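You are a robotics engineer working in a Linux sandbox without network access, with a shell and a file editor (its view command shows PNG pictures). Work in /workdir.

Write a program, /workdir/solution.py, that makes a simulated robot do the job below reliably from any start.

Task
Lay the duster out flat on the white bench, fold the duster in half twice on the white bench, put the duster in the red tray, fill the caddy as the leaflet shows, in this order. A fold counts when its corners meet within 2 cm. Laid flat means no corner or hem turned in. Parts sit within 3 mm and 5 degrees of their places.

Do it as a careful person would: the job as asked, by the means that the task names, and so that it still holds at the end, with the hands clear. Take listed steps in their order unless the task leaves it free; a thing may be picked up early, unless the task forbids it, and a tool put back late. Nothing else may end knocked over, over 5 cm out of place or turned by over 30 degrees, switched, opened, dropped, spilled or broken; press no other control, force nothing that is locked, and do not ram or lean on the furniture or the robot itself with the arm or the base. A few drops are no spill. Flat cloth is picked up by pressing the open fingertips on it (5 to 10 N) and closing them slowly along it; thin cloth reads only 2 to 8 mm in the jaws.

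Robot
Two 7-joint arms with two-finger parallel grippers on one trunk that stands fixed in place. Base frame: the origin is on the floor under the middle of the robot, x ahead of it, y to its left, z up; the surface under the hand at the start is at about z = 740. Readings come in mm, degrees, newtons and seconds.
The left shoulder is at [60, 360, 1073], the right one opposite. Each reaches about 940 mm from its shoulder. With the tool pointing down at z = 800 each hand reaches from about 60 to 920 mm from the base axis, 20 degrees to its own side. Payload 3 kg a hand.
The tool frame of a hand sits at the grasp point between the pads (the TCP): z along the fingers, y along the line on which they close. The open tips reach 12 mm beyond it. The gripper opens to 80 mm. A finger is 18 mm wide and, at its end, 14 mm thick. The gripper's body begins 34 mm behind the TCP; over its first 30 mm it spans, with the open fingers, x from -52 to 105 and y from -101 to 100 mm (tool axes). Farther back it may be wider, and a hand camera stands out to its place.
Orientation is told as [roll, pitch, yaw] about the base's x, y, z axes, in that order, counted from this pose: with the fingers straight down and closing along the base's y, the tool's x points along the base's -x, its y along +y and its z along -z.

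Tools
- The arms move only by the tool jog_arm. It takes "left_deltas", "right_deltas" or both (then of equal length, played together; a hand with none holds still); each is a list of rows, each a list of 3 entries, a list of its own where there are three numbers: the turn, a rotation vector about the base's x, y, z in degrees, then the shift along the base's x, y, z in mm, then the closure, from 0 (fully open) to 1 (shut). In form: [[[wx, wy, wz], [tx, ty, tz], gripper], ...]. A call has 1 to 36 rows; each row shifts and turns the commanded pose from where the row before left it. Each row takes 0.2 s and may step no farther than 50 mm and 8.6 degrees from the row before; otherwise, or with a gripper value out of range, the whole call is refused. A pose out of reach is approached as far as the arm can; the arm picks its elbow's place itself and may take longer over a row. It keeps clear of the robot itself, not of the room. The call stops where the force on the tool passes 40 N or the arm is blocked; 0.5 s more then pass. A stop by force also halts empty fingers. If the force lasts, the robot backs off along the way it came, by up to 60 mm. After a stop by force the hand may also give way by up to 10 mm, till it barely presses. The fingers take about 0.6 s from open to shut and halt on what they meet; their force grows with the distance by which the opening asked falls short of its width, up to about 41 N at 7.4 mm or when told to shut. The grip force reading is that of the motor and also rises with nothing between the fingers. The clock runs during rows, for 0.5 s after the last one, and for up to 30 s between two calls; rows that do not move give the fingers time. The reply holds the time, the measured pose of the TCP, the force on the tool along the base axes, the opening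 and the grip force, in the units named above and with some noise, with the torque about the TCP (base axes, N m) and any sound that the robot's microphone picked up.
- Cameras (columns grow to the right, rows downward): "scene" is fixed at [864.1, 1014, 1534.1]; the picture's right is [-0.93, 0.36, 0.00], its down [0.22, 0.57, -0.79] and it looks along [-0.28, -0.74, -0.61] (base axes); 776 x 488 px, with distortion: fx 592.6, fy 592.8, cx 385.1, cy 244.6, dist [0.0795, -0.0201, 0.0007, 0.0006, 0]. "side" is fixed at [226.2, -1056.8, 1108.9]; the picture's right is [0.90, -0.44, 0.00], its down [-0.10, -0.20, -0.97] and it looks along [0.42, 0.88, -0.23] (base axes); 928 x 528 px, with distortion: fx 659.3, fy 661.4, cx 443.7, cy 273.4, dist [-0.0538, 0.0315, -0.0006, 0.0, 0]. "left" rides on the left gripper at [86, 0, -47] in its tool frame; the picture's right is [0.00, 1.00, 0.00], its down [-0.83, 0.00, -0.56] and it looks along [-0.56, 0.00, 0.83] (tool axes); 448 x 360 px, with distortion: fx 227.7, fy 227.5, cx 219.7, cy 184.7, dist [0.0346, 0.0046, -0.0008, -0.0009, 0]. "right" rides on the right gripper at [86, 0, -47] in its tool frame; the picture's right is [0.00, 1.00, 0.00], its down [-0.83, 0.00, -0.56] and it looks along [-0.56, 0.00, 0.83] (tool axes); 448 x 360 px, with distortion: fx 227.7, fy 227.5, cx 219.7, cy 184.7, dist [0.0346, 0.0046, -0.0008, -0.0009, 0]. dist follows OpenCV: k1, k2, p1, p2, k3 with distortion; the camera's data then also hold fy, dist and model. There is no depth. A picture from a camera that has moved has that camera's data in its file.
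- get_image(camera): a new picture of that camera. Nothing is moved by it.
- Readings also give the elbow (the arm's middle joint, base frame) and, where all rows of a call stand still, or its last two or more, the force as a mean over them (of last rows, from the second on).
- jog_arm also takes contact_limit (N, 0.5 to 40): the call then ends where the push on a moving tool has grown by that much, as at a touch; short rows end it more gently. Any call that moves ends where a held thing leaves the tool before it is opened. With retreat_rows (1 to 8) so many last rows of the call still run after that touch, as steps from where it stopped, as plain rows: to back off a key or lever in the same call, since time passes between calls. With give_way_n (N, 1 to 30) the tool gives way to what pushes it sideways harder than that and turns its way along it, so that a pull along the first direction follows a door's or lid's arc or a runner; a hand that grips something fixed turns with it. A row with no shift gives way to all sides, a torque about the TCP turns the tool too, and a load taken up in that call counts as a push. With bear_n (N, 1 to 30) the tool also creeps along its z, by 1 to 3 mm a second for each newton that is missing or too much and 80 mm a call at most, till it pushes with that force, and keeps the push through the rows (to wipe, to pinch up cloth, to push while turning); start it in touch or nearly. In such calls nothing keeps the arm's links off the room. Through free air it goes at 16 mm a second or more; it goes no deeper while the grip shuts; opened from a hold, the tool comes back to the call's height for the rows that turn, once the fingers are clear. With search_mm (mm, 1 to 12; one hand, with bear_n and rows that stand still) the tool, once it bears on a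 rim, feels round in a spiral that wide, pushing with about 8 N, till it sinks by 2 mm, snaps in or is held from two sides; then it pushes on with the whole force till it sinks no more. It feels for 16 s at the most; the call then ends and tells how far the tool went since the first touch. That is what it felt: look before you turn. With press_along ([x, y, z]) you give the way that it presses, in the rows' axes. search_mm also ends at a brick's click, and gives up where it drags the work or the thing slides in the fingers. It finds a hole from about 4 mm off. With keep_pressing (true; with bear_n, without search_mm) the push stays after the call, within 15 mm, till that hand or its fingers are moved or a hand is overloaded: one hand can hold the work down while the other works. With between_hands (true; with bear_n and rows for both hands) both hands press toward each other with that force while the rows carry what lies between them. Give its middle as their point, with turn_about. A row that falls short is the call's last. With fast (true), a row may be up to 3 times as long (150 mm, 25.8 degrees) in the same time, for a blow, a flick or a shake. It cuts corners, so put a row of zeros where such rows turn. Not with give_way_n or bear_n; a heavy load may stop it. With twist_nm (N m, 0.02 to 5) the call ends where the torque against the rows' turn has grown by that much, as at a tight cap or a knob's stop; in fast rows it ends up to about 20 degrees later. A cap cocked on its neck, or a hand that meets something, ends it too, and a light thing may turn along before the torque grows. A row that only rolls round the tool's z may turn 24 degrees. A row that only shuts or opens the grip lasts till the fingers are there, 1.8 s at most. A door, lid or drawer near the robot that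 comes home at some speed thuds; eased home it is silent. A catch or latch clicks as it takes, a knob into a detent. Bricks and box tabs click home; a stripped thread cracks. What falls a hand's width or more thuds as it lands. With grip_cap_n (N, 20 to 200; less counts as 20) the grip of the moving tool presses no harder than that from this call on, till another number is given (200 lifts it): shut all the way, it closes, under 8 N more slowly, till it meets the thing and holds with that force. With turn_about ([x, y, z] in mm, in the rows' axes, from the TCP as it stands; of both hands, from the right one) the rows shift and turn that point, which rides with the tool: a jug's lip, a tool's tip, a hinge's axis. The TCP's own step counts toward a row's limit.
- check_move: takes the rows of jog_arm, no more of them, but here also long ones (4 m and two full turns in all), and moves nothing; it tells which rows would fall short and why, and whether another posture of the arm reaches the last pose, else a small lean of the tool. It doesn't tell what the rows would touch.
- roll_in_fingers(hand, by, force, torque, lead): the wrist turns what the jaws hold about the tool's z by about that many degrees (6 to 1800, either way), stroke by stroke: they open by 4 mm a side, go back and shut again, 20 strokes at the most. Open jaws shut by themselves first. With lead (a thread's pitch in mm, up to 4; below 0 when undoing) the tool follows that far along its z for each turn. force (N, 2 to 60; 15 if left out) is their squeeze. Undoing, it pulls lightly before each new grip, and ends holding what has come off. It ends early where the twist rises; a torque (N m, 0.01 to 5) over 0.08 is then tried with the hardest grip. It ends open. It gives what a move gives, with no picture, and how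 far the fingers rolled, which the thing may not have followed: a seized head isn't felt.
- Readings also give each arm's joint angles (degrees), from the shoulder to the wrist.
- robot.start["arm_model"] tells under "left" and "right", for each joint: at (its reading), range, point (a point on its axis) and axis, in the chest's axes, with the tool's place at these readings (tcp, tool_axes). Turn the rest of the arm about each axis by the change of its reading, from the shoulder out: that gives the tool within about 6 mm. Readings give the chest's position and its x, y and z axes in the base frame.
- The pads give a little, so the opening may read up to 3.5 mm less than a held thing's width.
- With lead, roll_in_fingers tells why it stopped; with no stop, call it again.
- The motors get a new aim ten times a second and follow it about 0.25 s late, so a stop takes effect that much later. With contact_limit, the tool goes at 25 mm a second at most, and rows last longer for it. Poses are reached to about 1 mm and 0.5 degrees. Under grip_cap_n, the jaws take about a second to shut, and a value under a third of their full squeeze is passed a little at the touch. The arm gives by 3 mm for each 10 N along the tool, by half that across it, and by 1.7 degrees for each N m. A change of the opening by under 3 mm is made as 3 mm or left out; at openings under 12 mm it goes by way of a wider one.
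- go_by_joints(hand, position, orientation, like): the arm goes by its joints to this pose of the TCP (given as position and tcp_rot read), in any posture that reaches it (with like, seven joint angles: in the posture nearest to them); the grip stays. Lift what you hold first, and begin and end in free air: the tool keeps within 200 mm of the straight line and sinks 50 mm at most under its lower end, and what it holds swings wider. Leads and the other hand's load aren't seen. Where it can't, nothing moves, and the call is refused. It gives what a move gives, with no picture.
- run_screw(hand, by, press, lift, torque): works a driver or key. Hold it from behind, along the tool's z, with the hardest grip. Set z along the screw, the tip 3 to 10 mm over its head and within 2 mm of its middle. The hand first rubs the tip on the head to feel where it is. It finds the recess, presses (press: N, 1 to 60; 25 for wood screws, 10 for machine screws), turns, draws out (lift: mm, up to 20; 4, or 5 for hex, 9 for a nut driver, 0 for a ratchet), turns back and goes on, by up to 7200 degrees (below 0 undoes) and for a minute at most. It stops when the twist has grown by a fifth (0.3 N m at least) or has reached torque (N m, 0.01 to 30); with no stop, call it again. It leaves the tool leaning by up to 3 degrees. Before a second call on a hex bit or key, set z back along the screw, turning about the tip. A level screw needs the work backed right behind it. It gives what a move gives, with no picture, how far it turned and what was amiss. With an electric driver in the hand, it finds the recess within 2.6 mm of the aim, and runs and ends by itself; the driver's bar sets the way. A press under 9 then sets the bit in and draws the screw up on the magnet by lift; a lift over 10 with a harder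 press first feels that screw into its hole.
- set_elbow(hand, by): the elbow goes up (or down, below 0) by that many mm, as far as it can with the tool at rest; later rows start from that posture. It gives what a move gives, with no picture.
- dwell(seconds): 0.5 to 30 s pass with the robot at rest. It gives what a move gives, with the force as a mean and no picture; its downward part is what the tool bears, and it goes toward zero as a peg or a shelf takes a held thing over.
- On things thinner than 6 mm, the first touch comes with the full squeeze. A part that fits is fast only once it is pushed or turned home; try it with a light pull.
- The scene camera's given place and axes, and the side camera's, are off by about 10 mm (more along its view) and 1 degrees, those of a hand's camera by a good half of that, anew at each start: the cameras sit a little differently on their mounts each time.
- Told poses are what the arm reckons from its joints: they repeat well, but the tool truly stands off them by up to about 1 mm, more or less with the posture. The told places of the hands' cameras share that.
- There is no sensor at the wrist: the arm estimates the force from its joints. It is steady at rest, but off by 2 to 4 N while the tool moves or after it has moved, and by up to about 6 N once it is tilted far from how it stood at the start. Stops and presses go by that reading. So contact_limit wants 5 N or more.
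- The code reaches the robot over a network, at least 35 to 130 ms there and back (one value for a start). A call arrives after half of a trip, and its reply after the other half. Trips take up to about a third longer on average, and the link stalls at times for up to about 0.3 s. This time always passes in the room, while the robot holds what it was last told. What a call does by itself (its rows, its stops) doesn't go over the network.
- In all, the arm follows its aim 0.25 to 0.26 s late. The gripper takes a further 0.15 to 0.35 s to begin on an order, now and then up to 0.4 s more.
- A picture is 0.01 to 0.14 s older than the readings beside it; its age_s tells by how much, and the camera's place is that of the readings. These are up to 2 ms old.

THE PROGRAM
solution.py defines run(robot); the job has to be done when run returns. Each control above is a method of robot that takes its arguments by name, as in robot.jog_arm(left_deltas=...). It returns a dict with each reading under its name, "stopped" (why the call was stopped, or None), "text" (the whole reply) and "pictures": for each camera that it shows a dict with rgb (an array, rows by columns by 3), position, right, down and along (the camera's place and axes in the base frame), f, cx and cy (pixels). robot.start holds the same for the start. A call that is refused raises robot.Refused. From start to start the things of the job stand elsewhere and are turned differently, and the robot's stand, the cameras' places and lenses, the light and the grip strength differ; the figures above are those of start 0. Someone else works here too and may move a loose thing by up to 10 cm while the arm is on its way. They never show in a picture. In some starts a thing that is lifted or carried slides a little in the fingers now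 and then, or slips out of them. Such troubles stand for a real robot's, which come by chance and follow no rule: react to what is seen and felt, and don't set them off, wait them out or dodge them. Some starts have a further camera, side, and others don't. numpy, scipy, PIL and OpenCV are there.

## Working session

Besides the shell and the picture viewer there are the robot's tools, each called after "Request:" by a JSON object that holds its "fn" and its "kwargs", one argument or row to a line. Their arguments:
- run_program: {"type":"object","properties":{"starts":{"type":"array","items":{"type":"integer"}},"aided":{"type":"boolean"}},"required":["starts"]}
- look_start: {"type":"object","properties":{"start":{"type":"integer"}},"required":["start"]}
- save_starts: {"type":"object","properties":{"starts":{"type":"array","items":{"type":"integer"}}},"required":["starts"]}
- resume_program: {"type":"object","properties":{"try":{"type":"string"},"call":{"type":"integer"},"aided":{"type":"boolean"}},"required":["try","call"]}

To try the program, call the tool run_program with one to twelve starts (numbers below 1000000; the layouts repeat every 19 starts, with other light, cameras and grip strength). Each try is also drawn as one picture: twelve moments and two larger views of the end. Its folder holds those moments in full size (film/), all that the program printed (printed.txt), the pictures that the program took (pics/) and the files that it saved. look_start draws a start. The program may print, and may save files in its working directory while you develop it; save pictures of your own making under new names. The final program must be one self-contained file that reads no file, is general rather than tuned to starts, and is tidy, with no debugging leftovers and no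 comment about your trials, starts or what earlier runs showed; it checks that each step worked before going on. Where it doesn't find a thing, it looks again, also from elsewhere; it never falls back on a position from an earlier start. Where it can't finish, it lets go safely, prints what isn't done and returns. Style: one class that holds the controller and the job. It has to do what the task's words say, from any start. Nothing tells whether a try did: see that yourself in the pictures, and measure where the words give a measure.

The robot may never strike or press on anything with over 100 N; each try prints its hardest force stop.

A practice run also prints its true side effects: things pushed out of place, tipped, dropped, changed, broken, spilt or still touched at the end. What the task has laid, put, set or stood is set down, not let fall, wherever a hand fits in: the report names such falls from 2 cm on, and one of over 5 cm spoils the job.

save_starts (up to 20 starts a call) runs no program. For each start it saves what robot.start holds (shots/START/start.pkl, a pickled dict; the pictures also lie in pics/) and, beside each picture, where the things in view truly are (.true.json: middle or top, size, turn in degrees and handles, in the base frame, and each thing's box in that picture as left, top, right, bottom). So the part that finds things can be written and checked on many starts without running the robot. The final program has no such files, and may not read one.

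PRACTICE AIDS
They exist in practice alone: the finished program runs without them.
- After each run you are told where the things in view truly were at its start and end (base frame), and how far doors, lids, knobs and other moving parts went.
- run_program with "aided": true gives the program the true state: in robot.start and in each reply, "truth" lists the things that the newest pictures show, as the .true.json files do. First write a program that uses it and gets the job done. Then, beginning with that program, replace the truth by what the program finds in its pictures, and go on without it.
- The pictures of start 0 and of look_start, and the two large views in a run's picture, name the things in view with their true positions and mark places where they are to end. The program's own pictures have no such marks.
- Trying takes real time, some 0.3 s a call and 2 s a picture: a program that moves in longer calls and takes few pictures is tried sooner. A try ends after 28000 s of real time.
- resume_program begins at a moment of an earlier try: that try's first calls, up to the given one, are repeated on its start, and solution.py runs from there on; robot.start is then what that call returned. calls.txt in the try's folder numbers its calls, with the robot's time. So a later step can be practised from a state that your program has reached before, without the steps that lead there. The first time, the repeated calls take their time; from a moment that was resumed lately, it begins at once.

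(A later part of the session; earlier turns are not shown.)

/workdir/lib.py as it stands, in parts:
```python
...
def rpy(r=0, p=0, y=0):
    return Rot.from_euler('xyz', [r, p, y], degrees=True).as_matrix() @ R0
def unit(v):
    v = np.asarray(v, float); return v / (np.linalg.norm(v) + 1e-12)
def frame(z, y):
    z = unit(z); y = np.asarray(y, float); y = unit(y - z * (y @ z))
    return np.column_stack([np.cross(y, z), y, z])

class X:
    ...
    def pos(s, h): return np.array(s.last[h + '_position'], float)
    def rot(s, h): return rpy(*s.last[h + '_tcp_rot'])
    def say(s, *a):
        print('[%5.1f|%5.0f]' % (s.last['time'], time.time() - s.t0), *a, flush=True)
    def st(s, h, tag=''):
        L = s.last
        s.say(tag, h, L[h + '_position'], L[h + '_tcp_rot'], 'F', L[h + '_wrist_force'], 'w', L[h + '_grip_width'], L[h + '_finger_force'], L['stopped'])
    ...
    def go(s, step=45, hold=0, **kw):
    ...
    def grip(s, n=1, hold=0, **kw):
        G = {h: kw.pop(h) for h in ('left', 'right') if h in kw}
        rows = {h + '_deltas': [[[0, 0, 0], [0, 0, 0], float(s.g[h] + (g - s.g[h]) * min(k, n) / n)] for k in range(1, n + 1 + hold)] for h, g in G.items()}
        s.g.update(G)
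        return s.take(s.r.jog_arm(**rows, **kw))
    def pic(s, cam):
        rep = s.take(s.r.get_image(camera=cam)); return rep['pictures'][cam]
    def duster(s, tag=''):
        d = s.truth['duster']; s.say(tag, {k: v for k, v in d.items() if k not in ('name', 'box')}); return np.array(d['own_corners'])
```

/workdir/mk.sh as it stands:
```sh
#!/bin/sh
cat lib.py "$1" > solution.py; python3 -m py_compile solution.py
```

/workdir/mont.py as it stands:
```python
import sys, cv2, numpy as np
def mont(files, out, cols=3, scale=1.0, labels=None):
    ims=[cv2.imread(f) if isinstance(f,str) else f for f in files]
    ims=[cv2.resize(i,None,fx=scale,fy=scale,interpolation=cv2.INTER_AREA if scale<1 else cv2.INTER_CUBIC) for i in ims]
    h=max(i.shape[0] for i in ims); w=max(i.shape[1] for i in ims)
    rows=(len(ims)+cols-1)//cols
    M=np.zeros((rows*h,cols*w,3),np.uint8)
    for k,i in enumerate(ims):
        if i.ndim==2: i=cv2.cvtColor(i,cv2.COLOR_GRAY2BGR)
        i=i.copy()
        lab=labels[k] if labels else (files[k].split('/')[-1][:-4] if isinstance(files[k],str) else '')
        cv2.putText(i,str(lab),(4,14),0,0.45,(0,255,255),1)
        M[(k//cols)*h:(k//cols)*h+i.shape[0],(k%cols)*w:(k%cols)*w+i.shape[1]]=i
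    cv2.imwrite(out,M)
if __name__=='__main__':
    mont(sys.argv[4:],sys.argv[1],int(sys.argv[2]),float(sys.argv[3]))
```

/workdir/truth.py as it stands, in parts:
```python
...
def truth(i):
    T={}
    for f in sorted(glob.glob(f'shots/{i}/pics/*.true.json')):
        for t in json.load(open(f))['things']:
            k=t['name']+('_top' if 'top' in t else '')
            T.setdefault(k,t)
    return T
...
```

View /workdir/v/a.png

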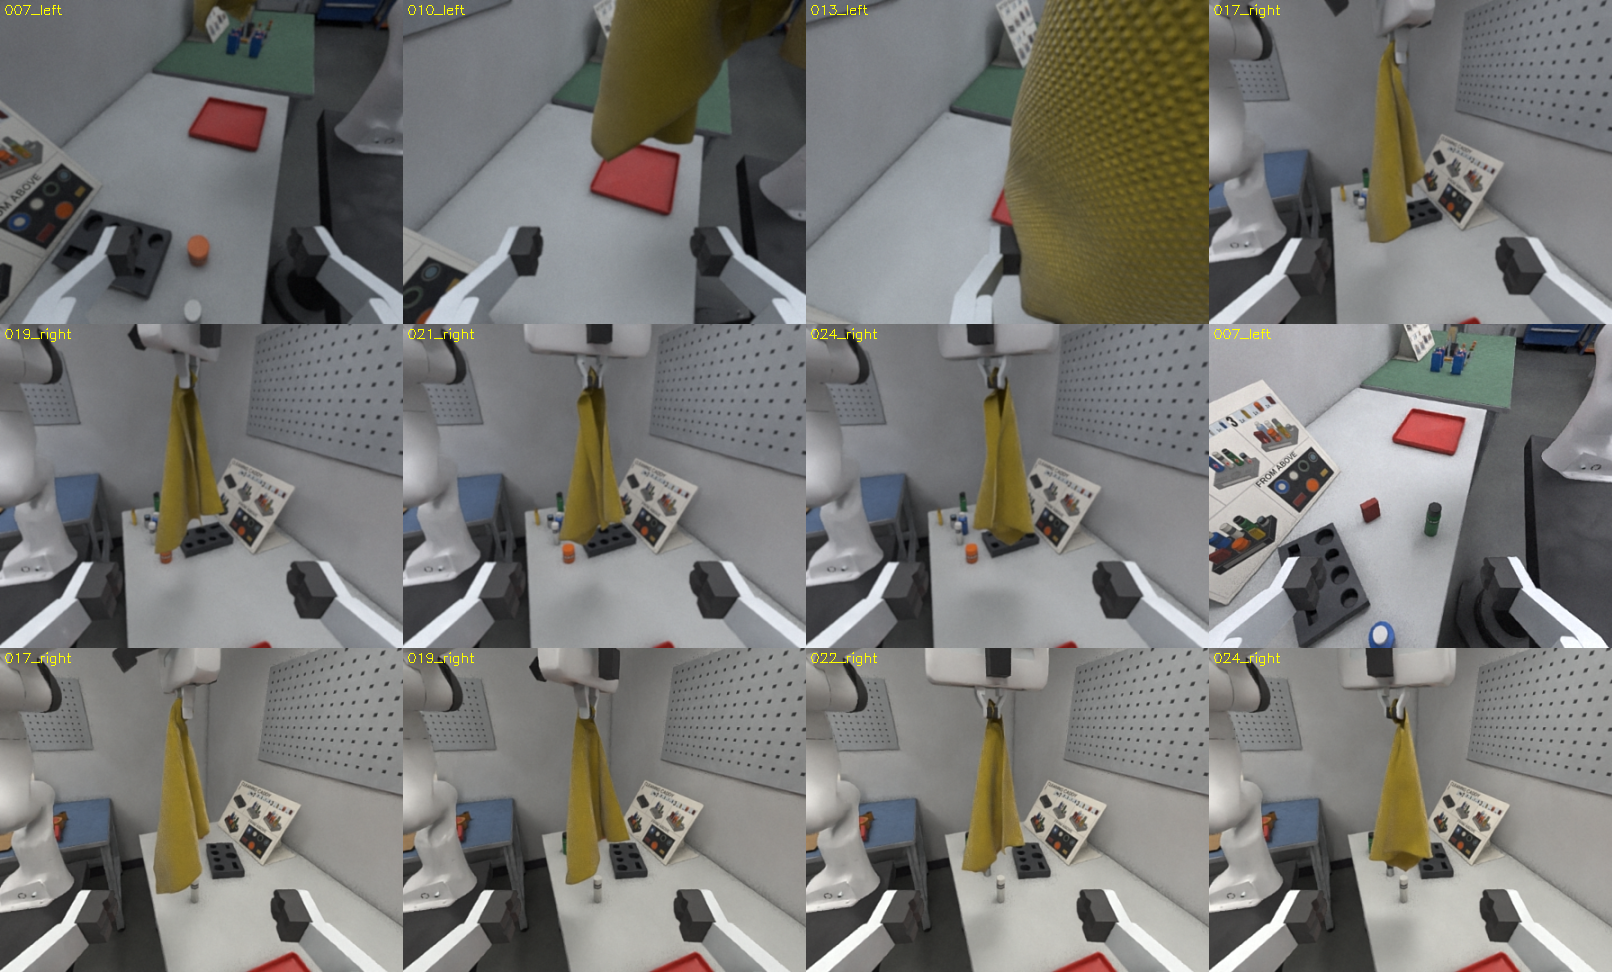

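```bash
cd /workdir
python3 - <<'E'
s=open('lib.py').read()
s=s.replace("""        print('[%5.1f|%5.0f]' % (s.last['time'], time.time() - s.t0), *a, flush=True)""","""        with open('log.txt', 'a') as f: print('[%5.1f|%5.0f]' % (s.last['time'], time.time() - s.t0), *a, file=f)""")
s=s.replace("""s.say(tag, {k: v for k, v in d.items() if k not in ('name', 'box')})""","""s.say(tag, np.array(d['own_corners'], int).tolist(), 'top', d['top_z'], 'open', d['lies_open'])""")
s+='''
SH = {'left': np.array([60, 360, 1073.]), 'right': np.array([60, -360, 1073.])}
UP = np.array([0, 0, 1.])
def side_rot(az, dip=15):
    a, d = np.radians(az), np.radians(dip)
    z = np.array([np.cos(a) * np.cos(d), np.sin(a) * np.cos(d), -np.sin(d)])
    return frame(z, np.cross(z, UP))
def reach(h, p, R):
    v = np.asarray(p) - 207 * R[:, 2] - SH[h]
    a = v @ R[:, 2]; r = np.linalg.norm(v - a * R[:, 2])
    return math.hypot(a, r - 88)
def down(h, p, yaw, lim=690):
    for t in sorted(range(-18, 19, 2), key=abs):
        R = rpy(0, t, yaw)
        if reach(h, p, R) < lim: return R
    return min((rpy(0, t, yaw) for t in (-18, 18)), key=lambda R: reach(h, p, R))
def P(xy, z): return np.array([xy[0], xy[1], z], float)
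'''
open('lib.py','w').write(s)
E
cat > e3.py <<'E'

def pinch(x, G, op=0.55, F=7):
    x.go(**{h: (P(p, 850), R, op) for h, (p, R) in G.items()})
    x.go(step=30, **{h: (P(p, 761), R, op) for h, (p, R) in G.items()})
    x.grip(n=3, bear_n=F, **{h: op for h in G})
    for h in G: x.st(h, 'touch')
    x.grip(n=6, hold=1, bear_n=F, **{h: 1 for h in G})
    for h in G: x.st(h, 'pinch')

def look(x, Z, tag):
    x.go(right=(P(Z, 1050) + [-10, -10, 0], rpy(0, 25, 0), 0.0), left=([420, 250, 1050], rpy(0, 0, 0), 0.0))
    x.pic('right'); return x.duster(tag)

def lay(x, Z, w, RL, RR, back=110):
    xe = Z[0] + 135
    def both(xx, z): return dict(left=([xx, Z[1] + w / 2, z], RL), right=([xx, Z[1] - w / 2, z], RR))
    x.go(step=35, hold=4, **both(xe - 290 - back, 1070)); x.duster('hang2'); x.pic('scene')
    W = [both(xe - 290 - back + 60, 1000), both(xe - 130, 830), both(xe - 40, 775), both(xe, 760)]
    x.go(step=25, left=[k['left'] for k in W], right=[k['right'] for k in W]); x.duster('laid'); x.st('left'); x.st('right')
    x.grip(left=0.8, right=0.8)
    x.go(step=10, left=[(x.pos('left') + [25, 15, 3], None), (x.pos('left') + [35, 20, 30], None)], right=[(x.pos('right') + [25, -15, 3], None), (x.pos('right') + [35, -20, 30], None)])
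    x.go(left=(x.pos('left') + [-40, 0, 130], None), right=(x.pos('right') + [-40, 0, 130], None))

def stretch(x, d):
    a, b = x.pos('left'), x.pos('right'); u = unit(a - b); m = (a + b) / 2
    x.go(step=5, contact_limit=5, left=(m + u * d / 2, None), right=(m - u * d / 2, None)); x.st('left'); x.st('right')
    w = np.linalg.norm(x.pos('left') - x.pos('right')); x.say('stretched', w); return w

def run(robot):
    x = X(robot)
    B = np.array(x.truth['white bench_top']['top']); T = np.array(x.truth['red tray']['centre'])
    Z = np.array([max(B[0] - 340 + 180, 520), -220.])
    g = T + [-119, 0, 0]
    R = rpy(0, 0, -90)
    x.go(right=(P(g, 830), R, 0.5), left=([420, 250, 1100], side_rot(-70)))
    x.go(right=(P(g, 761), R), step=25); x.grip(right=1); x.st('right', 'tray')
    x.go(right=[(P(g + [40, -70, 0], 762), R), (P([B[0] + 60, g[1] - 70], 762), R)], step=25); x.st('right', 'tray')
    x.grip(right=0.5); x.go(right=(x.pos('right') + [0, 0, 120], R))
    q = np.array(x.truth['duster']['centre']) + [10, -40, 0]
    pinch(x, {'right': (q, rpy(0, 0, -45))}, 0.4)
    H = np.array([480, -150, 1230.])
    x.go(right=[(P(q + [0, -130, 0], 800), None), (P(H, 1000), None), (H, None)], hold=4); x.st('right'); c = x.duster('hang')
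    if x.last['right_grip_width'] < 1: return
    RL = side_rot(-60)
    lo = c[np.argmin(c[:, 2])]
    az = np.degrees(np.arctan2(*(lo - H)[1::-1]))
    turn = float(np.clip((120 - az + 180) % 360 - 180, -90, 130))
    x.go(right=(H, rpy(0, 0, -45 + turn)), hold=5); c = x.duster('turned')
    lo = c[np.argmin(c[:, 2])]; k1 = int(np.argmin(c[:, 2])); lo = lo + 18 * unit(H - lo)
    x.go(left=[(lo - 110 * RL[:, 2], RL, 0)]); c = x.duster('near')
    lo = c[k1] + 18 * unit(H - c[k1])
    x.go(left=[(lo + 3 * RL[:, 2], RL, 0)], step=30); x.grip(left=1); x.st('left', 'air grasp')
    if x.last['left_grip_width'] < 1: return
    x.grip(right=0)
    H = np.array([480, -100, 1230.])
    x.go(right=[([440, -350, 1250], None), ([400, -430, 1130], side_rot(75, -10))], left=[(x.pos('left') + [0, 0, 60], None), (H, rpy(0, 0, 30))], hold=4)
    c = x.duster('corner hang'); x.pic('right')
    k2 = max(((k1 + 1) % 4, (k1 + 3) % 4), key=lambda k: np.linalg.norm((c[k] - H)[:2]))
    az = np.degrees(np.arctan2(*(c[k2] - H)[1::-1]))
    turn = (-105 - az + 180) % 360 - 180; x.say('turn', turn)
    turn = float(np.clip(turn, -170, 130))
    x.go(left=(H, rpy(0, 0, 30 + turn)), hold=6); c = x.duster('turned'); x.pic('right')
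    RR = side_rot(75, 10)
    q = c[k2] + 12 * unit(H - c[k2]) + 12 * unit(P((H - c[k2])[:2], 0))
    x.go(right=[(q - 90 * RR[:, 2], RR, 0), (q, RR, 0)], step=35); x.grip(right=1); x.st('right', 'side grasp'); x.duster('side')
    if x.last['right_grip_width'] < 1: return
    RL = x.rot('left'); RR = rpy(0, 0, -90)
    x.go(step=30, left=[([470, Z[1] + 130, 1200], None), ([460, Z[1] + 120, 1100], None)], right=[([470, Z[1] - 80, 1070], side_rot(90, 40)), ([460, Z[1] - 120, 1100], side_rot(90, 70))], hold=2); x.duster('two')
    RR = x.rot('right'); x.pic('scene')
    w = stretch(x, 290)
    lay(x, Z, w - 5, RL, RR)
    c = look(x, Z, 'first lay')
    near = sorted(np.argsort(c[:, 0])[:2], key=lambda k: -c[k, 1]); m = c.mean(0)
    G = {h: (c[k] + 24 * unit(m - c[k]), rpy(0, 0, yaw)) for h, k, yaw in zip(('left', 'right'), near, (45, -45))}
    pinch(x, G, 0.6); x.duster('pinched'); x.pic('left'); x.pic('right')
    a, b = x.pos('left'), x.pos('right'); w = np.linalg.norm(a - b)
    x.go(step=35, left=[(a + [0, 0, 60], None), ([460, Z[1] + w / 2, 1100], None)], right=[(b + [0, 0, 60], None), ([460, Z[1] - w / 2, 1100], None)]); x.duster('two')
    w = stretch(x, 290)
    lay(x, Z, w - 5, x.rot('left'), x.rot('right'))
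    c = look(x, Z, 'second lay')
E
./mk.sh e3.py
```

```text
(no output)
```

Request:
{"fn": "run_program", "kwargs": {
  "starts": [0,1,5,8,17],
  "aided": true
}}

```text
start 0: the program ran to its end; ended at 98 s after 49 calls; force stops 0; side effects: kit cloth on the floor; kit tray was pushed out of place; picture: runs/004_start0/film.png
truly, at the start (base frame, mm): duster middle [550.0, -4.0, 762.0], its own corners [[452.0, 65.0, 750.0], [511.0, -35.0, 742.0], [512.0, -84.0, 755.0], [622.0, 50.0, 741.0]], 28% lying open; white bench top [648.0, 50.0, 740.0], turned -90.0 degrees; red tray top [498.0, -275.0, 744.0], turned -90.0 degrees; cleaning caddy middle [621.0, 270.0, 757.0], turned -176.0 degrees; alcohol bottle middle [447.0, 396.0, 792.0], turned -6.0 degrees; swab tube middle [419.0, 326.0, 791.0], turned 10.0 degrees; contact cleaner can middle [482.0, 592.0, 794.0], turned -78.0 degrees; inspection loupe middle [414.0, 464.0, 769.0], turned 41.0 degrees; abrasive block middle [525.0, 416.0, 772.0], turned -118.0 degrees; grease pot middle [448.0, 218.0, 770.0], turned 63.0 degrees; terminal brush middle [355.0, 509.0, 781.0], turned -93.0 degrees; red tray middle [498.0, -275.0, 752.0], turned -90.0 degrees; leaflet middle [854.0, 342.0, 873.0], turned -87.0 degrees
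truly, at the end (base frame, mm): duster middle [247.0, -252.0, 11.0], its own corners [[325.0, -76.0, 6.0], [377.0, -283.0, 1.0], [159.0, -399.0, 1.0], [287.0, -318.0, 4.0]], 35% lying open; white bench top [648.0, 50.0, 740.0], turned -90.0 degrees; red tray top [829.0, -344.0, 744.0], turned -90.0 degrees; cleaning caddy middle [621.0, 270.0, 757.0], turned -176.0 degrees; alcohol bottle middle [447.0, 396.0, 792.0], turned -6.0 degrees; swab tube middle [419.0, 326.0, 791.0], turned 10.0 degrees; contact cleaner can middle [482.0, 592.0, 794.0], turned -78.0 degrees; inspection loupe middle [414.0, 464.0, 769.0], turned 41.0 degrees; abrasive block middle [525.0, 416.0, 772.0], turned -118.0 degrees; grease pot middle [448.0, 218.0, 770.0], turned 63.0 degrees; terminal brush middle [355.0, 509.0, 781.0], turned -93.0 degrees

start 1: the program ran to its end; ended at 105 s after 49 calls; force stops 0; side effects: kit tray was pushed out of place; picture: runs/004_start1/film.png
truly, at the start (base frame, mm): duster middle [618.0, -84.0, 762.0], its own corners [[515.0, -71.0, 747.0], [587.0, -127.0, 741.0], [587.0, -180.0, 749.0], [633.0, 16.0, 741.0]], 21% lying open; white bench top [698.0, -50.0, 740.0], turned -90.0 degrees; red tray top [548.0, -375.0, 744.0], turned -90.0 degrees; cleaning caddy middle [615.0, 269.0, 757.0], turned 142.0 degrees; alcohol bottle middle [440.0, 329.0, 792.0], turned 83.0 degrees; swab tube middle [372.0, 362.0, 791.0], turned -125.0 degrees; contact cleaner can middle [422.0, 74.0, 794.0], turned 111.0 degrees; inspection loupe middle [432.0, 415.0, 769.0], turned 81.0 degrees; abrasive block middle [587.0, 87.0, 772.0], turned -123.0 degrees; grease pot middle [399.0, 484.0, 770.0], turned 10.0 degrees; terminal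 brush middle [522.0, 475.0, 781.0], turned 139.0 degrees; leaflet middle [860.0, 168.0, 873.0], turned -90.0 degrees; red tray middle [548.0, -375.0, 752.0], turned -90.0 degrees
truly, at the end (base frame, mm): duster middle [543.0, -190.0, 741.0], its own corners [[699.0, -362.0, 741.0], [369.0, -337.0, 741.0], [392.0, -83.0, 743.0], [717.0, -93.0, 759.0]], 89% lying open; white bench top [698.0, -50.0, 740.0], turned -90.0 degrees; red tray top [879.0, -445.0, 744.0], turned -90.0 degrees; cleaning caddy middle [615.0, 269.0, 757.0], turned 142.0 degrees; alcohol bottle middle [440.0, 329.0, 792.0], turned 83.0 degrees; swab tube middle [372.0, 362.0, 791.0], turned -125.0 degrees; contact cleaner can middle [422.0, 74.0, 794.0], turned 111.0 degrees; inspection loupe middle [432.0, 415.0, 769.0], turned 81.0 degrees; abrasive block middle [587.0, 87.0, 772.0], turned -123.0 degrees; grease pot middle [399.0, 484.0, 770.0], turned 10.0 degrees; terminal brush middle [522.0, 475.0, 781.0], turned 139.0 degrees

start 5: the program ran to its end; ended at 109 s after 49 calls; force stops 0; side effects: kit tray was pushed out of place; picture: runs/004_start5/film.png
truly, at the start (base frame, mm): duster middle [614.0, -78.0, 764.0], its own corners [[524.0, -16.0, 752.0], [551.0, -94.0, 742.0], [565.0, -138.0, 741.0], [667.0, -25.0, 741.0]], 23% lying open; white bench top [748.0, -50.0, 740.0], turned -90.0 degrees; red tray top [598.0, -375.0, 744.0], turned -90.0 degrees; cleaning caddy middle [704.0, 179.0, 757.0], turned 116.0 degrees; alcohol bottle middle [466.0, 270.0, 792.0], turned 69.0 degrees; swab tube middle [494.0, 371.0, 791.0], turned 94.0 degrees; contact cleaner can middle [554.0, 224.0, 794.0], turned 12.0 degrees; inspection loupe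 middle [516.0, 74.0, 769.0], turned -83.0 degrees; abrasive block middle [478.0, 438.0, 772.0], turned 157.0 degrees; grease pot middle [601.0, 347.0, 770.0], turned -19.0 degrees; terminal brush middle [539.0, 133.0, 781.0], turned 179.0 degrees; red tray middle [598.0, -375.0, 752.0], turned -90.0 degrees; leaflet middle [953.0, 213.0, 873.0], turned -98.0 degrees
truly, at the end (base frame, mm): duster middle [543.0, -74.0, 750.0], its own corners [[461.0, -52.0, 752.0], [554.0, -177.0, 741.0], [437.0, -42.0, 741.0], [712.0, -71.0, 758.0]], 39% lying open; white bench top [748.0, -50.0, 740.0], turned -90.0 degrees; red tray top [928.0, -445.0, 744.0], turned -90.0 degrees; cleaning caddy middle [704.0, 179.0, 757.0], turned 116.0 degrees; alcohol bottle middle [466.0, 270.0, 792.0], turned 69.0 degrees; swab tube middle [494.0, 371.0, 791.0], turned 94.0 degrees; contact cleaner can middle [554.0, 224.0, 794.0], turned 12.0 degrees; inspection loupe middle [516.0, 74.0, 769.0], turned -83.0 degrees; abrasive block middle [478.0, 438.0, 772.0], turned 157.0 degrees; grease pot middle [601.0, 347.0, 770.0], turned -19.0 degrees; terminal brush middle [539.0, 133.0, 781.0], turned 179.0 degrees

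start 8: the program ran to its end; ended at 52 s after 22 calls; force stops 0; side effects: kit tray was pushed out of place; kit cloth is still touched; picture: runs/004_start8/film.png
truly, at the start (base frame, mm): duster middle [676.0, 35.0, 765.0], its own corners [[589.0, 96.0, 752.0], [617.0, 19.0, 755.0], [612.0, -38.0, 741.0], [725.0, 128.0, 741.0]], 23% lying open; white bench top [748.0, 50.0, 740.0], turned -90.0 degrees; red tray top [598.0, -275.0, 744.0], turned -90.0 degrees; cleaning caddy middle [729.0, 270.0, 757.0], turned 75.0 degrees; alcohol bottle middle [626.0, 464.0, 792.0], turned 160.0 degrees; swab tube middle [537.0, 111.0, 791.0], turned -91.0 degrees; contact cleaner can middle [494.0, 430.0, 794.0], turned -141.0 degrees; inspection loupe middle [531.0, 255.0, 769.0], turned 39.0 degrees; abrasive block middle [595.0, 558.0, 772.0], turned 48.0 degrees; grease pot middle [707.0, 508.0, 770.0], turned 25.0 degrees; terminal brush middle [563.0, 491.0, 781.0], turned -69.0 degrees; red tray middle [598.0, -275.0, 752.0], turned -90.0 degrees
truly, at the end (base frame, mm): duster middle [464.0, -109.0, 1021.0], its own corners [[498.0, -70.0, 932.0], [448.0, -159.0, 816.0], [462.0, -136.0, 957.0], [493.0, -87.0, 1240.0]], 13% lying open; white bench top [748.0, 50.0, 740.0], turned -90.0 degrees; red tray top [929.0, -345.0, 744.0], turned -90.0 degrees; cleaning caddy middle [729.0, 270.0, 757.0], turned 75.0 degrees; alcohol bottle middle [626.0, 464.0, 792.0], turned 160.0 degrees; swab tube middle [537.0, 111.0, 791.0], turned -91.0 degrees; contact cleaner can middle [494.0, 430.0, 794.0], turned -141.0 degrees; inspection loupe middle [531.0, 255.0, 769.0], turned 39.0 degrees; abrasive block middle [595.0, 558.0, 772.0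], turned 48.0 degrees; grease pot middle [707.0, 508.0, 770.0], turned 25.0 degrees; terminal brush middle [563.0, 491.0, 781.0], turned -69.0 degrees

start 17: the program ran to its end; ended at 100 s after 49 calls; force stops 0; side effects: kit tray was pushed out of place; picture: runs/004_start17/film.png
truly, at the start (base frame, mm): duster middle [489.0, -39.0, 763.0], its own corners [[382.0, -2.0, 757.0], [453.0, -66.0, 750.0], [462.0, -127.0, 758.0], [541.0, 44.0, 741.0]], 28% lying open; white bench top [598.0, -50.0, 740.0], turned -90.0 degrees; red tray top [448.0, -375.0, 744.0], turned -90.0 degrees; cleaning caddy middle [583.0, 359.0, 757.0], turned -18.0 degrees; alcohol bottle middle [295.0, 4.0, 792.0], turned -6.0 degrees; swab tube middle [302.0, 119.0, 791.0], turned 82.0 degrees; contact cleaner can middle [524.0, 51.0, 794.0], turned 27.0 degrees; inspection loupe middle [514.0, 118.0, 769.0], turned -49.0 degrees; abrasive block middle [630.0, 114.0, 772.0], turned -26.0 degrees; grease pot middle [447.0, 201.0, 770.0], turned -146.0 degrees; terminal brush middle [417.0, 80.0, 781.0], turned -93.0 degrees; red tray middle [448.0, -375.0, 752.0], turned -90.0 degrees; leaflet middle [833.0, 282.0, 873.0], turned -91.0 degrees
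truly, at the end (base frame, mm): duster middle [494.0, -70.0, 752.0], its own corners [[402.0, -29.0, 748.0], [553.0, -133.0, 741.0], [372.0, -23.0, 741.0], [662.0, -58.0, 770.0]], 34% lying open; white bench top [598.0, -50.0, 740.0], turned -90.0 degrees; red tray top [819.0, -475.0, 744.0], turned -92.0 degrees; cleaning caddy middle [583.0, 359.0, 757.0], turned -18.0 degrees; alcohol bottle middle [294.0, 3.0, 792.0], turned -8.0 degrees; swab tube middle [302.0, 119.0, 791.0], turned 82.0 degrees; contact cleaner can middle [524.0, 51.0, 794.0], turned 27.0 degrees; inspection loupe middle [514.0, 118.0, 769.0], turned -49.0 degrees; abrasive block middle [630.0, 114.0, 772.0], turned -26.0 degrees; grease pot middle [447.0, 201.0, 770.0], turned -146.0 degrees; terminal brush middle [417.0, 80.0, 781.0], turned -93.0 degrees
```

```bash
cd /workdir; ls runs/004_start0; cut -c1-170 runs/004_start0/log.txt
```

```text
calls.txt
film
film.png
log.txt
pics
printed.txt
solution.py
[  6.4|    8] tray right [379.5, -274.9, 760.3] [0.0, -0.1, -90.0] F [0.4, -0.1, 0.2] w 3.8 41.1 None
[ 10.3|   15] tray right [708.0, -344.7, 761.9] [-0.2, -0.1, -90.0] F [-1.5, 0.2, -1.0] w 3.8 41.2 None
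[ 17.4|   33] touch right [560.7, -43.5, 754.8] [0.3, 0.5, -44.8] F [-0.3, 1.3, 3.7] w 47.8 0.0 None
[ 25.1|   66] pinch right [560.6, -42.7, 755.8] [0.3, 0.4, -44.7] F [-1.1, 4.2, 7.1] w 6.5 6.9 None
[ 29.5|   93]  right [479.4, -151.1, 1226.5] [0.0, 0.5, -44.6] F [-1.3, -1.0, -1.6] w 3.8 40.6 None
[ 29.5|   93] hang [[486, -99, 964], [406, -129, 1084], [424, -161, 1218], [536, -173, 1007]] top 1244.0 open 0.14
[ 32.1|  103] turned [[463, -109, 966], [421, -171, 1086], [442, -186, 1215], [539, -141, 1010]] top 1247.0 open 0.13
[ 34.0|  114] near [[464, -109, 967], [421, -171, 1086], [442, -187, 1215], [539, -140, 1010]] top 1247.0 open 0.13
[ 36.8|  123] air grasp left [467.1, -113.4, 983.1] [0.2, 75.3, 120.2] F [-0.9, 2.0, 1.4] w 2.0 41.2 None
[ 43.7|  154] corner hang [[493, -93, 1224], [411, -98, 951], [364, -112, 873], [443, -143, 937]] top 1244.0 open 0.1
[ 43.7|  159] turn 76.66028236898285
[ 48.6|  175] turned [[475, -85, 1222], [469, -166, 950], [487, -212, 868], [521, -130, 931]] top 1244.0 open 0.1
[ 54.4|  197] side grasp right [470.9, -152.0, 962.2] [0.9, 80.2, -104.0] F [-2.2, -4.9, -2.4] w 3.0 41.1 None
[ 54.4|  197] side [[475, -85, 1222], [466, -165, 948], [494, -154, 795], [516, -130, 931]] top 1244.0 open 0.07
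[ 57.5|  214] two [[455, -84, 1095], [460, -359, 1106], [422, -403, 966], [440, -288, 865]] top 1123.0 open 0.21
[ 59.2|  228]  left [459.6, -75.3, 1101.4] [0.1, 0.1, 106.6] F [-1.0, -1.2, -0.3] w 2.0 40.8 None
[ 59.2|  228]  right [460.0, -364.1, 1099.8] [-0.2, 20.0, -90.2] F [-1.3, 1.2, 1.0] w 3.0 41.2 None
[ 59.2|  228] stretched 288.8047091028815
[ 60.9|  236] hang2 [[303, -62, 1072], [289, -381, 1080], [274, -433, 937], [266, -284, 842]] top 1097.0 open 0.2
[ 61.9|  247] laid [[305, -61, 1050], [302, -382, 1044], [267, -421, 902], [318, -280, 806]] top 1071.0 open 0.19
[ 61.9|  247]  left [310.0, -77.1, 1057.2] [0.1, 0.1, 106.0] F [-0.5, -0.4, -0.2] w 2.0 41.3 None
[ 61.9|  247]  right [302.3, -362.2, 1037.9] [-0.2, 20.0, -90.1] F [-1.9, -1.3, -0.9] w 3.0 41.3 None
[ 69.2|  267] first lay [[325, -76, 6], [377, -283, 1], [159, -399, 1], [287, -318, 4]] top 54.0 open 0.35
[ 76.6|  279] touch left [320.9, -157.7, 880.7] [-0.1, 0.0, 33.8] F [0.5, -1.0, 0.2] w 32.0 0.0 None
[ 76.6|  279] touch right [291.2, -329.5, 914.2] [-2.6, 8.6, -29.9] F [1.2, -0.1, 1.1] w 32.0 0.0 None
[ 78.7|  282] pinch left [320.4, -157.7, 862.3] [0.0, 0.0, 33.8] F [1.7, 0.7, 0.3] w 0.0 32.0 None
[ 78.7|  282] pinch right [288.2, -327.2, 910.0] [-2.0, 10.4, -30.6] F [1.9, 0.3, 3.3] w 0.0 32.0 None
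[ 78.7|  282] pinched [[325, -76, 6], [377, -283, 1], [159, -399, 1], [287, -318, 4]] top 54.0 open 0.35
[ 81.2|  290] two [[325, -76, 6], [377, -283, 1], [159, -399, 1], [287, -318, 4]] top 54.0 open 0.35
[ 84.0|  296]  left [458.9, -76.4, 1101.1] [0.0, -0.1, 33.8] F [0.5, -0.5, 1.6] w 0.0 31.9 None
[ 84.0|  296]  right [462.6, -365.8, 1096.2] [-2.4, 8.7, -29.9] F [1.1, 0.8, -0.9] w 0.0 32.3 None
[ 84.0|  296] stretched 289.4651274333404
[ 86.6|  298] hang2 [[325, -76, 6], [377, -283, 1], [159, -399, 1], [287, -318, 4]] top 54.0 open 0.35
[ 91.6|  311] laid [[325, -76, 6], [377, -283, 1], [159, -399, 1], [287, -318, 4]] top 54.0 open 0.35
[ 91.6|  311]  left [654.0, -78.0, 759.5] [0.2, -0.1, 33.8] F [-1.4, -1.6, 1.1] w 0.0 32.3 None
[ 91.6|  311]  right [654.2, -362.3, 760.0] [-2.6, 8.8, -29.9] F [-0.7, 0.8, -1.4] w 0.0 31.5 None
[ 98.3|  324] second lay [[325, -76, 6], [377, -283, 1], [159, -399, 1], [287, -318, 4]] top 54.0 open 0.35
```

```bash
cd /workdir; grep -h STOP runs/004_*/log.txt | cut -c1-200; for s in 1 5 8 17; do echo == $s; grep -e grasp -e two -e lay -e laid -e pinched -e stretched -e hang2 runs/004_start$s/log.txt | cut -c1-135; done;  python3 mont.py v/a.png 5 0.8 $(ls runs/004_start{1,5,17}/pics/*right.png | grep -v 000_)
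```

```text
[ 58.9|  206] STOP stopped in row 4 (left hand): the force on the tool changed by as much as was asked; the commanded pose now lies on the row's line, as far along as the tool got
[ 54.1|  192] STOP stopped in row 3 (left hand): the force on the tool changed by as much as was asked; the commanded pose now lies on the row's line, as far along as the tool got
== 1
[ 38.5|  122] air grasp left [432.8, -78.2, 1006.0] [1.1, 75.1, 120.6] F [2.9, -0.6, 2.0] w 1.8 25.8 None
[ 54.5|  185] side grasp right [488.2, -156.5, 983.4] [0.4, 79.8, -104.3] F [-1.6, 1.6, 1.1] w 2.1 25.7 None
[ 57.5|  196] two [[460, -357, 1102], [443, -336, 776], [384, -119, 803], [466, -116, 1106]] top 1121.0 open 0.09
[ 58.9|  206] stretched 254.20601881151435
[ 61.5|  216] hang2 [[274, -362, 1073], [270, -333, 745], [215, -78, 769], [280, -111, 1076]] top 1089.0 open 0.09
[ 66.5|  247] laid [[672, -362, 764], [368, -341, 741], [385, -73, 749], [679, -112, 767]] top 780.0 open 0.83
[ 74.6|  271] first lay [[703, -356, 741], [368, -340, 741], [388, -73, 744], [715, -86, 767]] top 767.0 open 0.89
[ 84.8|  300] pinched [[699, -362, 741], [374, -332, 741], [401, -85, 741], [713, -88, 767]] top 767.0 open 0.88
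[ 87.7|  314] two [[699, -362, 741], [369, -337, 741], [392, -83, 743], [713, -88, 767]] top 767.0 open 0.89
[ 89.6|  316] stretched 290.1105478951084
[ 92.2|  319] hang2 [[699, -362, 741], [369, -337, 741], [392, -83, 743], [713, -88, 767]] top 767.0 open 0.89
[ 97.3|  331] laid [[699, -362, 741], [369, -337, 741], [392, -83, 743], [713, -90, 766]] top 766.0 open 0.89
[105.4|  352] second lay [[699, -362, 741], [369, -337, 741], [392, -83, 743], [717, -93, 759]] top 759.0 open 0.89
== 5
[ 40.8|  134] air grasp left [394.0, -75.3, 1031.8] [0.7, 74.9, 121.1] F [0.9, -0.1, 1.6] w 1.8 38.1 None
[ 55.8|  197] side grasp right [458.6, -162.0, 914.3] [0.0, 80.0, -105.1] F [-0.2, 0.9, 2.0] w 2.0 41.6 None
[ 58.9|  210] two [[477, -117, 1099], [460, -358, 1103], [404, -376, 784], [499, -70, 789]] top 1111.0 open 0.16
[ 60.9|  224] stretched 289.70058681335115
[ 63.2|  232] hang2 [[339, -93, 1069], [323, -380, 1073], [309, -393, 748], [320, -67, 757]] top 1081.0 open 0.13
[ 68.3|  259] laid [[740, -95, 763], [723, -381, 766], [419, -396, 744], [417, -62, 744]] top 776.0 open 0.93
[ 77.6|  289] first lay [[746, -66, 763], [751, -383, 741], [420, -396, 743], [418, -62, 744]] top 763.0 open 0.97
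[ 89.3|  318] pinched [[745, -54, 752], [751, -383, 741], [425, -388, 741], [429, -73, 740]] top 752.0 open 0.98
[ 92.3|  335] two [[403, -20, 808], [569, -184, 741], [435, -25, 805], [454, -63, 1074]] top 1093.0 open 0.24
[ 93.1|  338] stretched 290.2101996829195
[ 95.2|  345] hang2 [[282, -57, 777], [510, -168, 741], [260, -57, 774], [319, -71, 1048]] top 1067.0 open 0.28
[101.1|  380] laid [[462, -52, 752], [554, -177, 741], [437, -42, 741], [717, -71, 742]] top 774.0 open 0.39
[108.4|  403] second lay [[461, -52, 752], [554, -177, 741], [437, -42, 741], [712, -71, 758]] top 770.0 open 0.39
== 8
[ 34.9|  124] air grasp left [441.0, -103.3, 1057.2] [-0.4, 74.8, 119.7] F [1.3, -4.8, 1.8] w 2.1 22.8 None
[ 52.4|  187] side grasp right [465.4, -150.1, 970.6] [-2.1, 80.2, -107.1] F [0.5, 2.4, -1.3] w 0.0 0.1 None
== 17
[ 34.1|  106] air grasp left [443.4, -83.6, 949.6] [1.3, 75.3, 121.2] F [1.3, 2.9, 1.3] w 1.9 23.8 None
[ 49.7|  172] side grasp right [492.2, -140.5, 969.0] [-0.9, 80.2, -106.0] F [-0.5, 0.6, 0.4] w 1.9 24.1 None
[ 52.9|  182] two [[461, -115, 1104], [464, -368, 1109], [424, -358, 788], [396, -85, 803]] top 1120.0 open 0.11
[ 54.1|  192] stretched 245.50759662381117
[ 56.6|  201] hang2 [[257, -114, 1074], [261, -366, 1083], [226, -364, 758], [194, -87, 772]] top 1089.0 open 0.1
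[ 61.6|  230] laid [[656, -115, 765], [657, -366, 775], [350, -373, 744], [366, -42, 750]] top 781.0 open 0.88
[ 70.3|  258] first lay [[689, -92, 766], [685, -364, 741], [352, -365, 744], [382, -37, 749]] top 766.0 open 0.92
[ 80.2|  288] pinched [[690, -97, 756], [680, -368, 741], [364, -353, 741], [389, -44, 741]] top 760.0 open 0.9
[ 83.7|  310] two [[537, 33, 823], [573, -208, 741], [419, -32, 771], [457, -55, 1081]] top 1097.0 open 0.2
[ 84.4|  314] stretched 289.71561918543506
[ 86.9|  321] hang2 [[200, -38, 789], [488, -113, 741], [219, -64, 742], [252, -60, 1055]] top 1070.0 open 0.25
[ 91.9|  351] laid [[401, -27, 748], [550, -134, 741], [371, -20, 741], [650, -60, 747]] top 781.0 open 0.33
[100.2|  376] second lay [[402, -29, 748], [553, -133, 741], [372, -23, 741], [662, -58, 770]] top 781.0 open 0.34
```

View /workdir/v/a.png

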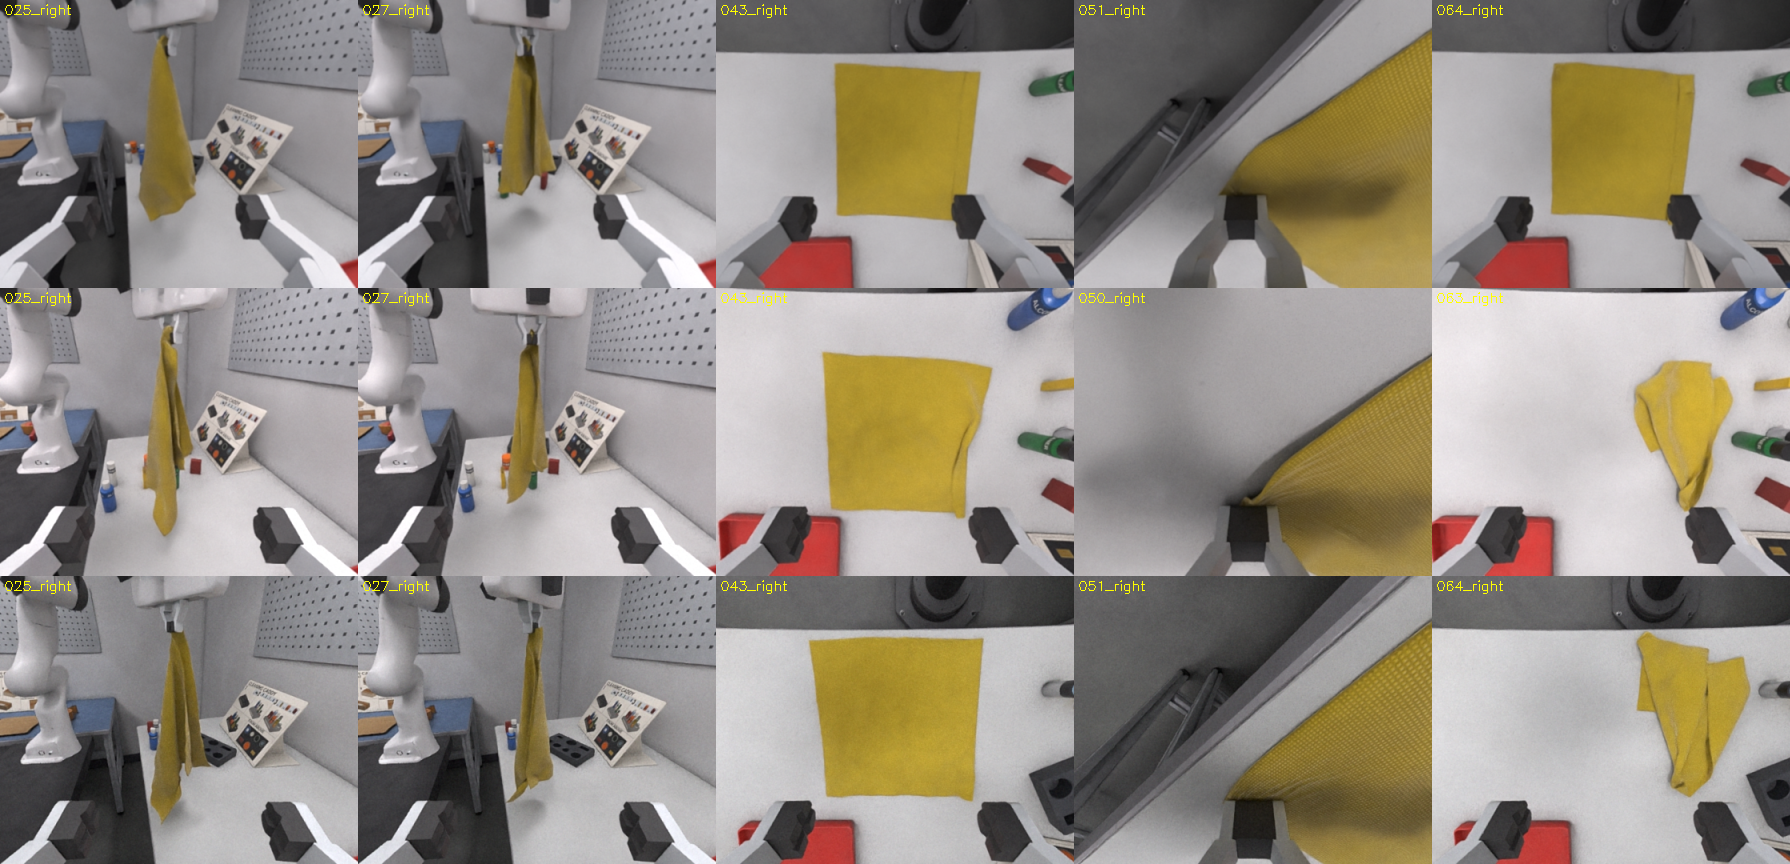

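```bash
cd /workdir
for s in 1 5 17; do echo == $s; grep -e touch -e "pinch " runs/004_start$s/log.txt | tail -4| cut -c1-135; done; sed -n 26,40p runs/004_start0/calls.txt | tr '\n' ';'; echo; sed -n 30,40p runs/004_start5/calls.txt| tr '\n' ';'
cat > e4.py <<'E'

def run(robot):
    x = X(robot)
    rep = x.go(step=25, left=([310, -78, 1000], None), right=([310, -362, 1000], None))
    print(rep['text'])
E
./mk.sh e4.py
```

```text
== 1
[ 81.0|  284] touch left [405.8, -90.0, 754.7] [0.0, -0.2, 45.2] F [-0.7, 0.2, 4.4] w 32.1 0.1 None
[ 81.0|  284] touch right [388.0, -325.2, 757.7] [0.1, -0.1, -45.2] F [-0.7, -1.3, 2.2] w 31.8 0.1 None
[ 84.8|  300] pinch left [406.5, -90.2, 754.7] [-0.2, -0.2, 44.7] F [-0.9, -0.8, 6.6] w 0.0 20.5 None
[ 84.8|  300] pinch right [387.7, -325.1, 754.1] [0.2, -0.2, -45.2] F [1.1, 0.8, 6.0] w 0.0 20.4 None
== 5
[ 84.1|  301] touch left [435.4, -79.1, 753.8] [-0.2, 0.0, 45.1] F [-0.8, 1.3, 2.2] w 31.8 0.0 None
[ 84.1|  301] touch right [436.7, -378.7, 758.3] [-0.1, 0.0, -45.1] F [0.4, -1.6, 1.3] w 32.2 0.0 None
[ 89.3|  318] pinch left [435.6, -80.0, 753.8] [-0.2, 0.0, 44.8] F [1.1, -1.3, 6.3] w 2.0 41.6 None
[ 89.3|  318] pinch right [437.3, -379.1, 753.9] [0.2, 0.2, -45.2] F [-0.3, -0.6, 6.1] w 0.0 32.9 None
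== 17
[ 76.8|  274] touch left [396.4, -56.1, 756.2] [0.3, -0.3, 44.9] F [1.2, -0.7, 2.5] w 31.7 0.0 None
[ 76.8|  274] touch right [369.0, -350.3, 755.1] [-0.1, -0.2, -45.0] F [-1.3, -0.4, 0.0] w 31.7 0.1 None
[ 80.2|  288] pinch left [396.2, -56.7, 754.4] [0.2, -0.1, 45.0] F [0.0, -1.4, 6.7] w 1.7 23.8 None
[ 80.2|  288] pinch right [368.2, -349.6, 753.9] [0.0, -0.1, -45.2] F [-1.8, -0.4, 7.2] w 0.0 19.6 None
26 60.9 s jog_arm;27 61.0 s get_image;28 61.9 s jog_arm;29 62.9 s jog_arm;30 64.7 s jog_arm;31 66.0 s jog_arm;32 69.2 s jog_arm;33 69.2 s get_image;34 74.1 s jog_arm;35 75.4 s jog_arm;36 76.6 s jog_arm;37 78.7 s jog_arm;38 78.8 s get_image;39 78.9 s get_image;40 81.2 s jog_arm;
30 71.7 s jog_arm;31 74.0 s jog_arm;32 77.6 s jog_arm;33 77.7 s get_image;34 80.9 s jog_arm;35 82.9 s jog_arm;36 84.1 s jog_arm;37 89.3 s jog_arm;38 89.4 s get_image;39 89.5 s get_image;40 92.3 s jog_arm;
```

```bash
cd /workdir; cat > e4.py <<'E'

def trial(x, h, k, along, inward, ang, op, n=8, F=7, pics=False):
    c = np.array(x.truth['duster']['own_corners'])
    a = unit(P(c[(k + 1) % 4] - c[k], 0)); b = unit(P(c[(k + 3) % 4] - c[k], 0))
    p = c[k] + along * a + inward * b
    d = np.cos(np.radians(ang)) * a + np.sin(np.radians(ang)) * b
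    yaw = np.degrees(np.arctan2(d[1], d[0])) - 90; yaw = (yaw + 90) % 180 - 90
    R = rpy(0, 0, yaw); g = 1 - op / 80
    x.go(**{h: [(P(x.pos(h), 800), None, g), (P(p, 800), R, g), (P(p, 759), R, g)]}, step=40)
    x.grip(n=5, bear_n=F, **{h: g}); z0 = x.pos(h)[2]; f0 = x.last[h + '_wrist_force'][2]
    x.grip(n=n, hold=1, bear_n=F, **{h: 1}); w1 = x.last[h + '_grip_width']
    x.go(**{h: (P(p + 15 * unit(a + b), 815), R)}, step=30); w2 = x.last[h + '_grip_width']
    c2 = np.array(x.truth['duster']['own_corners'])
    if pics: x.pic(h)
    x.go(**{h: (P(p, 759), R)}, step=30)
    o = -unit(a + b)
    x.go(step=12, **{h: [(P(p, 759), R, 0.75), (P(p, 759), R, 0.75), (P(p, 759), R, 0.75), (P(p + 30 * o, 760), R, 0.75), (P(p + 40 * o, 790), R, 0.75)]})
    c3 = np.array(x.truth['duster']['own_corners'])
    x.say(h, k, (along, inward, ang, op, n, F), 'z', z0, f0, 'w', w1, w2, 'corner rel', (c2[k] - P(p + 15 * unit(a + b), 815)).round(), 'after', (c3[k] - c[k]).round(), x.truth['duster']['lies_open'])

def run(robot):
    x = X(robot)
    x.duster()
    for v in [(30, 30, 45, 60), (22, 22, 45, 50), (25, 25, 135, 60), (35, 12, 0, 50), (12, 12, 45, 50), (17, 17, 45, 32), (25, 25, 0, 80)]:
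        trial(x, 'right', 2, *v, pics=True)
        trial(x, 'right', 1, *v)
    x.go(right=([560, -220, 1050], rpy(0, 25, 0), 0.0)); x.pic('right'); x.duster()
E
./mk.sh e4.py
```

```text
(no output)
```

Request:
{"fn": "resume_program", "kwargs": {
  "try": "004_start5",
  "call": 33,
  "aided": true
}}

```text
start 5: the program ran to its end; ended at 296 s after 93 calls; force stops 0; side effects: kit tray was pushed out of place; picture: runs/005_start5/film.png
truly, at the start (base frame, mm): duster middle [614.0, -78.0, 764.0], its own corners [[524.0, -16.0, 752.0], [551.0, -94.0, 742.0], [565.0, -138.0, 741.0], [667.0, -25.0, 741.0]], 23% lying open; white bench top [748.0, -50.0, 740.0], turned -90.0 degrees; red tray top [598.0, -375.0, 744.0], turned -90.0 degrees; cleaning caddy middle [704.0, 179.0, 757.0], turned 116.0 degrees; alcohol bottle middle [466.0, 270.0, 792.0], turned 69.0 degrees; swab tube middle [494.0, 371.0, 791.0], turned 94.0 degrees; contact cleaner can middle [554.0, 224.0, 794.0], turned 12.0 degrees; inspection loupe middle [516.0, 74.0, 769.0], turned -83.0 degrees; abrasive block middle [478.0, 438.0, 772.0], turned 157.0 degrees; grease pot middle [601.0, 347.0, 770.0], turned -19.0 degrees; terminal brush middle [539.0, 133.0, 781.0], turned 179.0 degrees; red tray middle [598.0, -375.0, 752.0], turned -90.0 degrees; leaflet middle [953.0, 213.0, 873.0], turned -98.0 degrees
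truly, at the end (base frame, mm): duster middle [553.0, -379.0, 744.0], its own corners [[701.0, -209.0, 745.0], [655.0, -488.0, 741.0], [420.0, -540.0, 741.0], [371.0, -246.0, 736.0]], 83% lying open; white bench top [748.0, -50.0, 740.0], turned -90.0 degrees; red tray top [928.0, -445.0, 744.0], turned -90.0 degrees; cleaning caddy middle [704.0, 179.0, 757.0], turned 116.0 degrees; alcohol bottle middle [466.0, 270.0, 792.0], turned 69.0 degrees; swab tube middle [494.0, 371.0, 791.0], turned 94.0 degrees; contact cleaner can middle [554.0, 224.0, 794.0], turned 12.0 degrees; inspection loupe middle [516.0, 74.0, 769.0], turned -83.0 degrees; abrasive block middle [478.0, 438.0, 772.0], turned 157.0 degrees; grease pot middle [601.0, 347.0, 770.0], turned -19.0 degrees; terminal brush middle [539.0, 133.0, 781.0], turned 179.0 degrees
```

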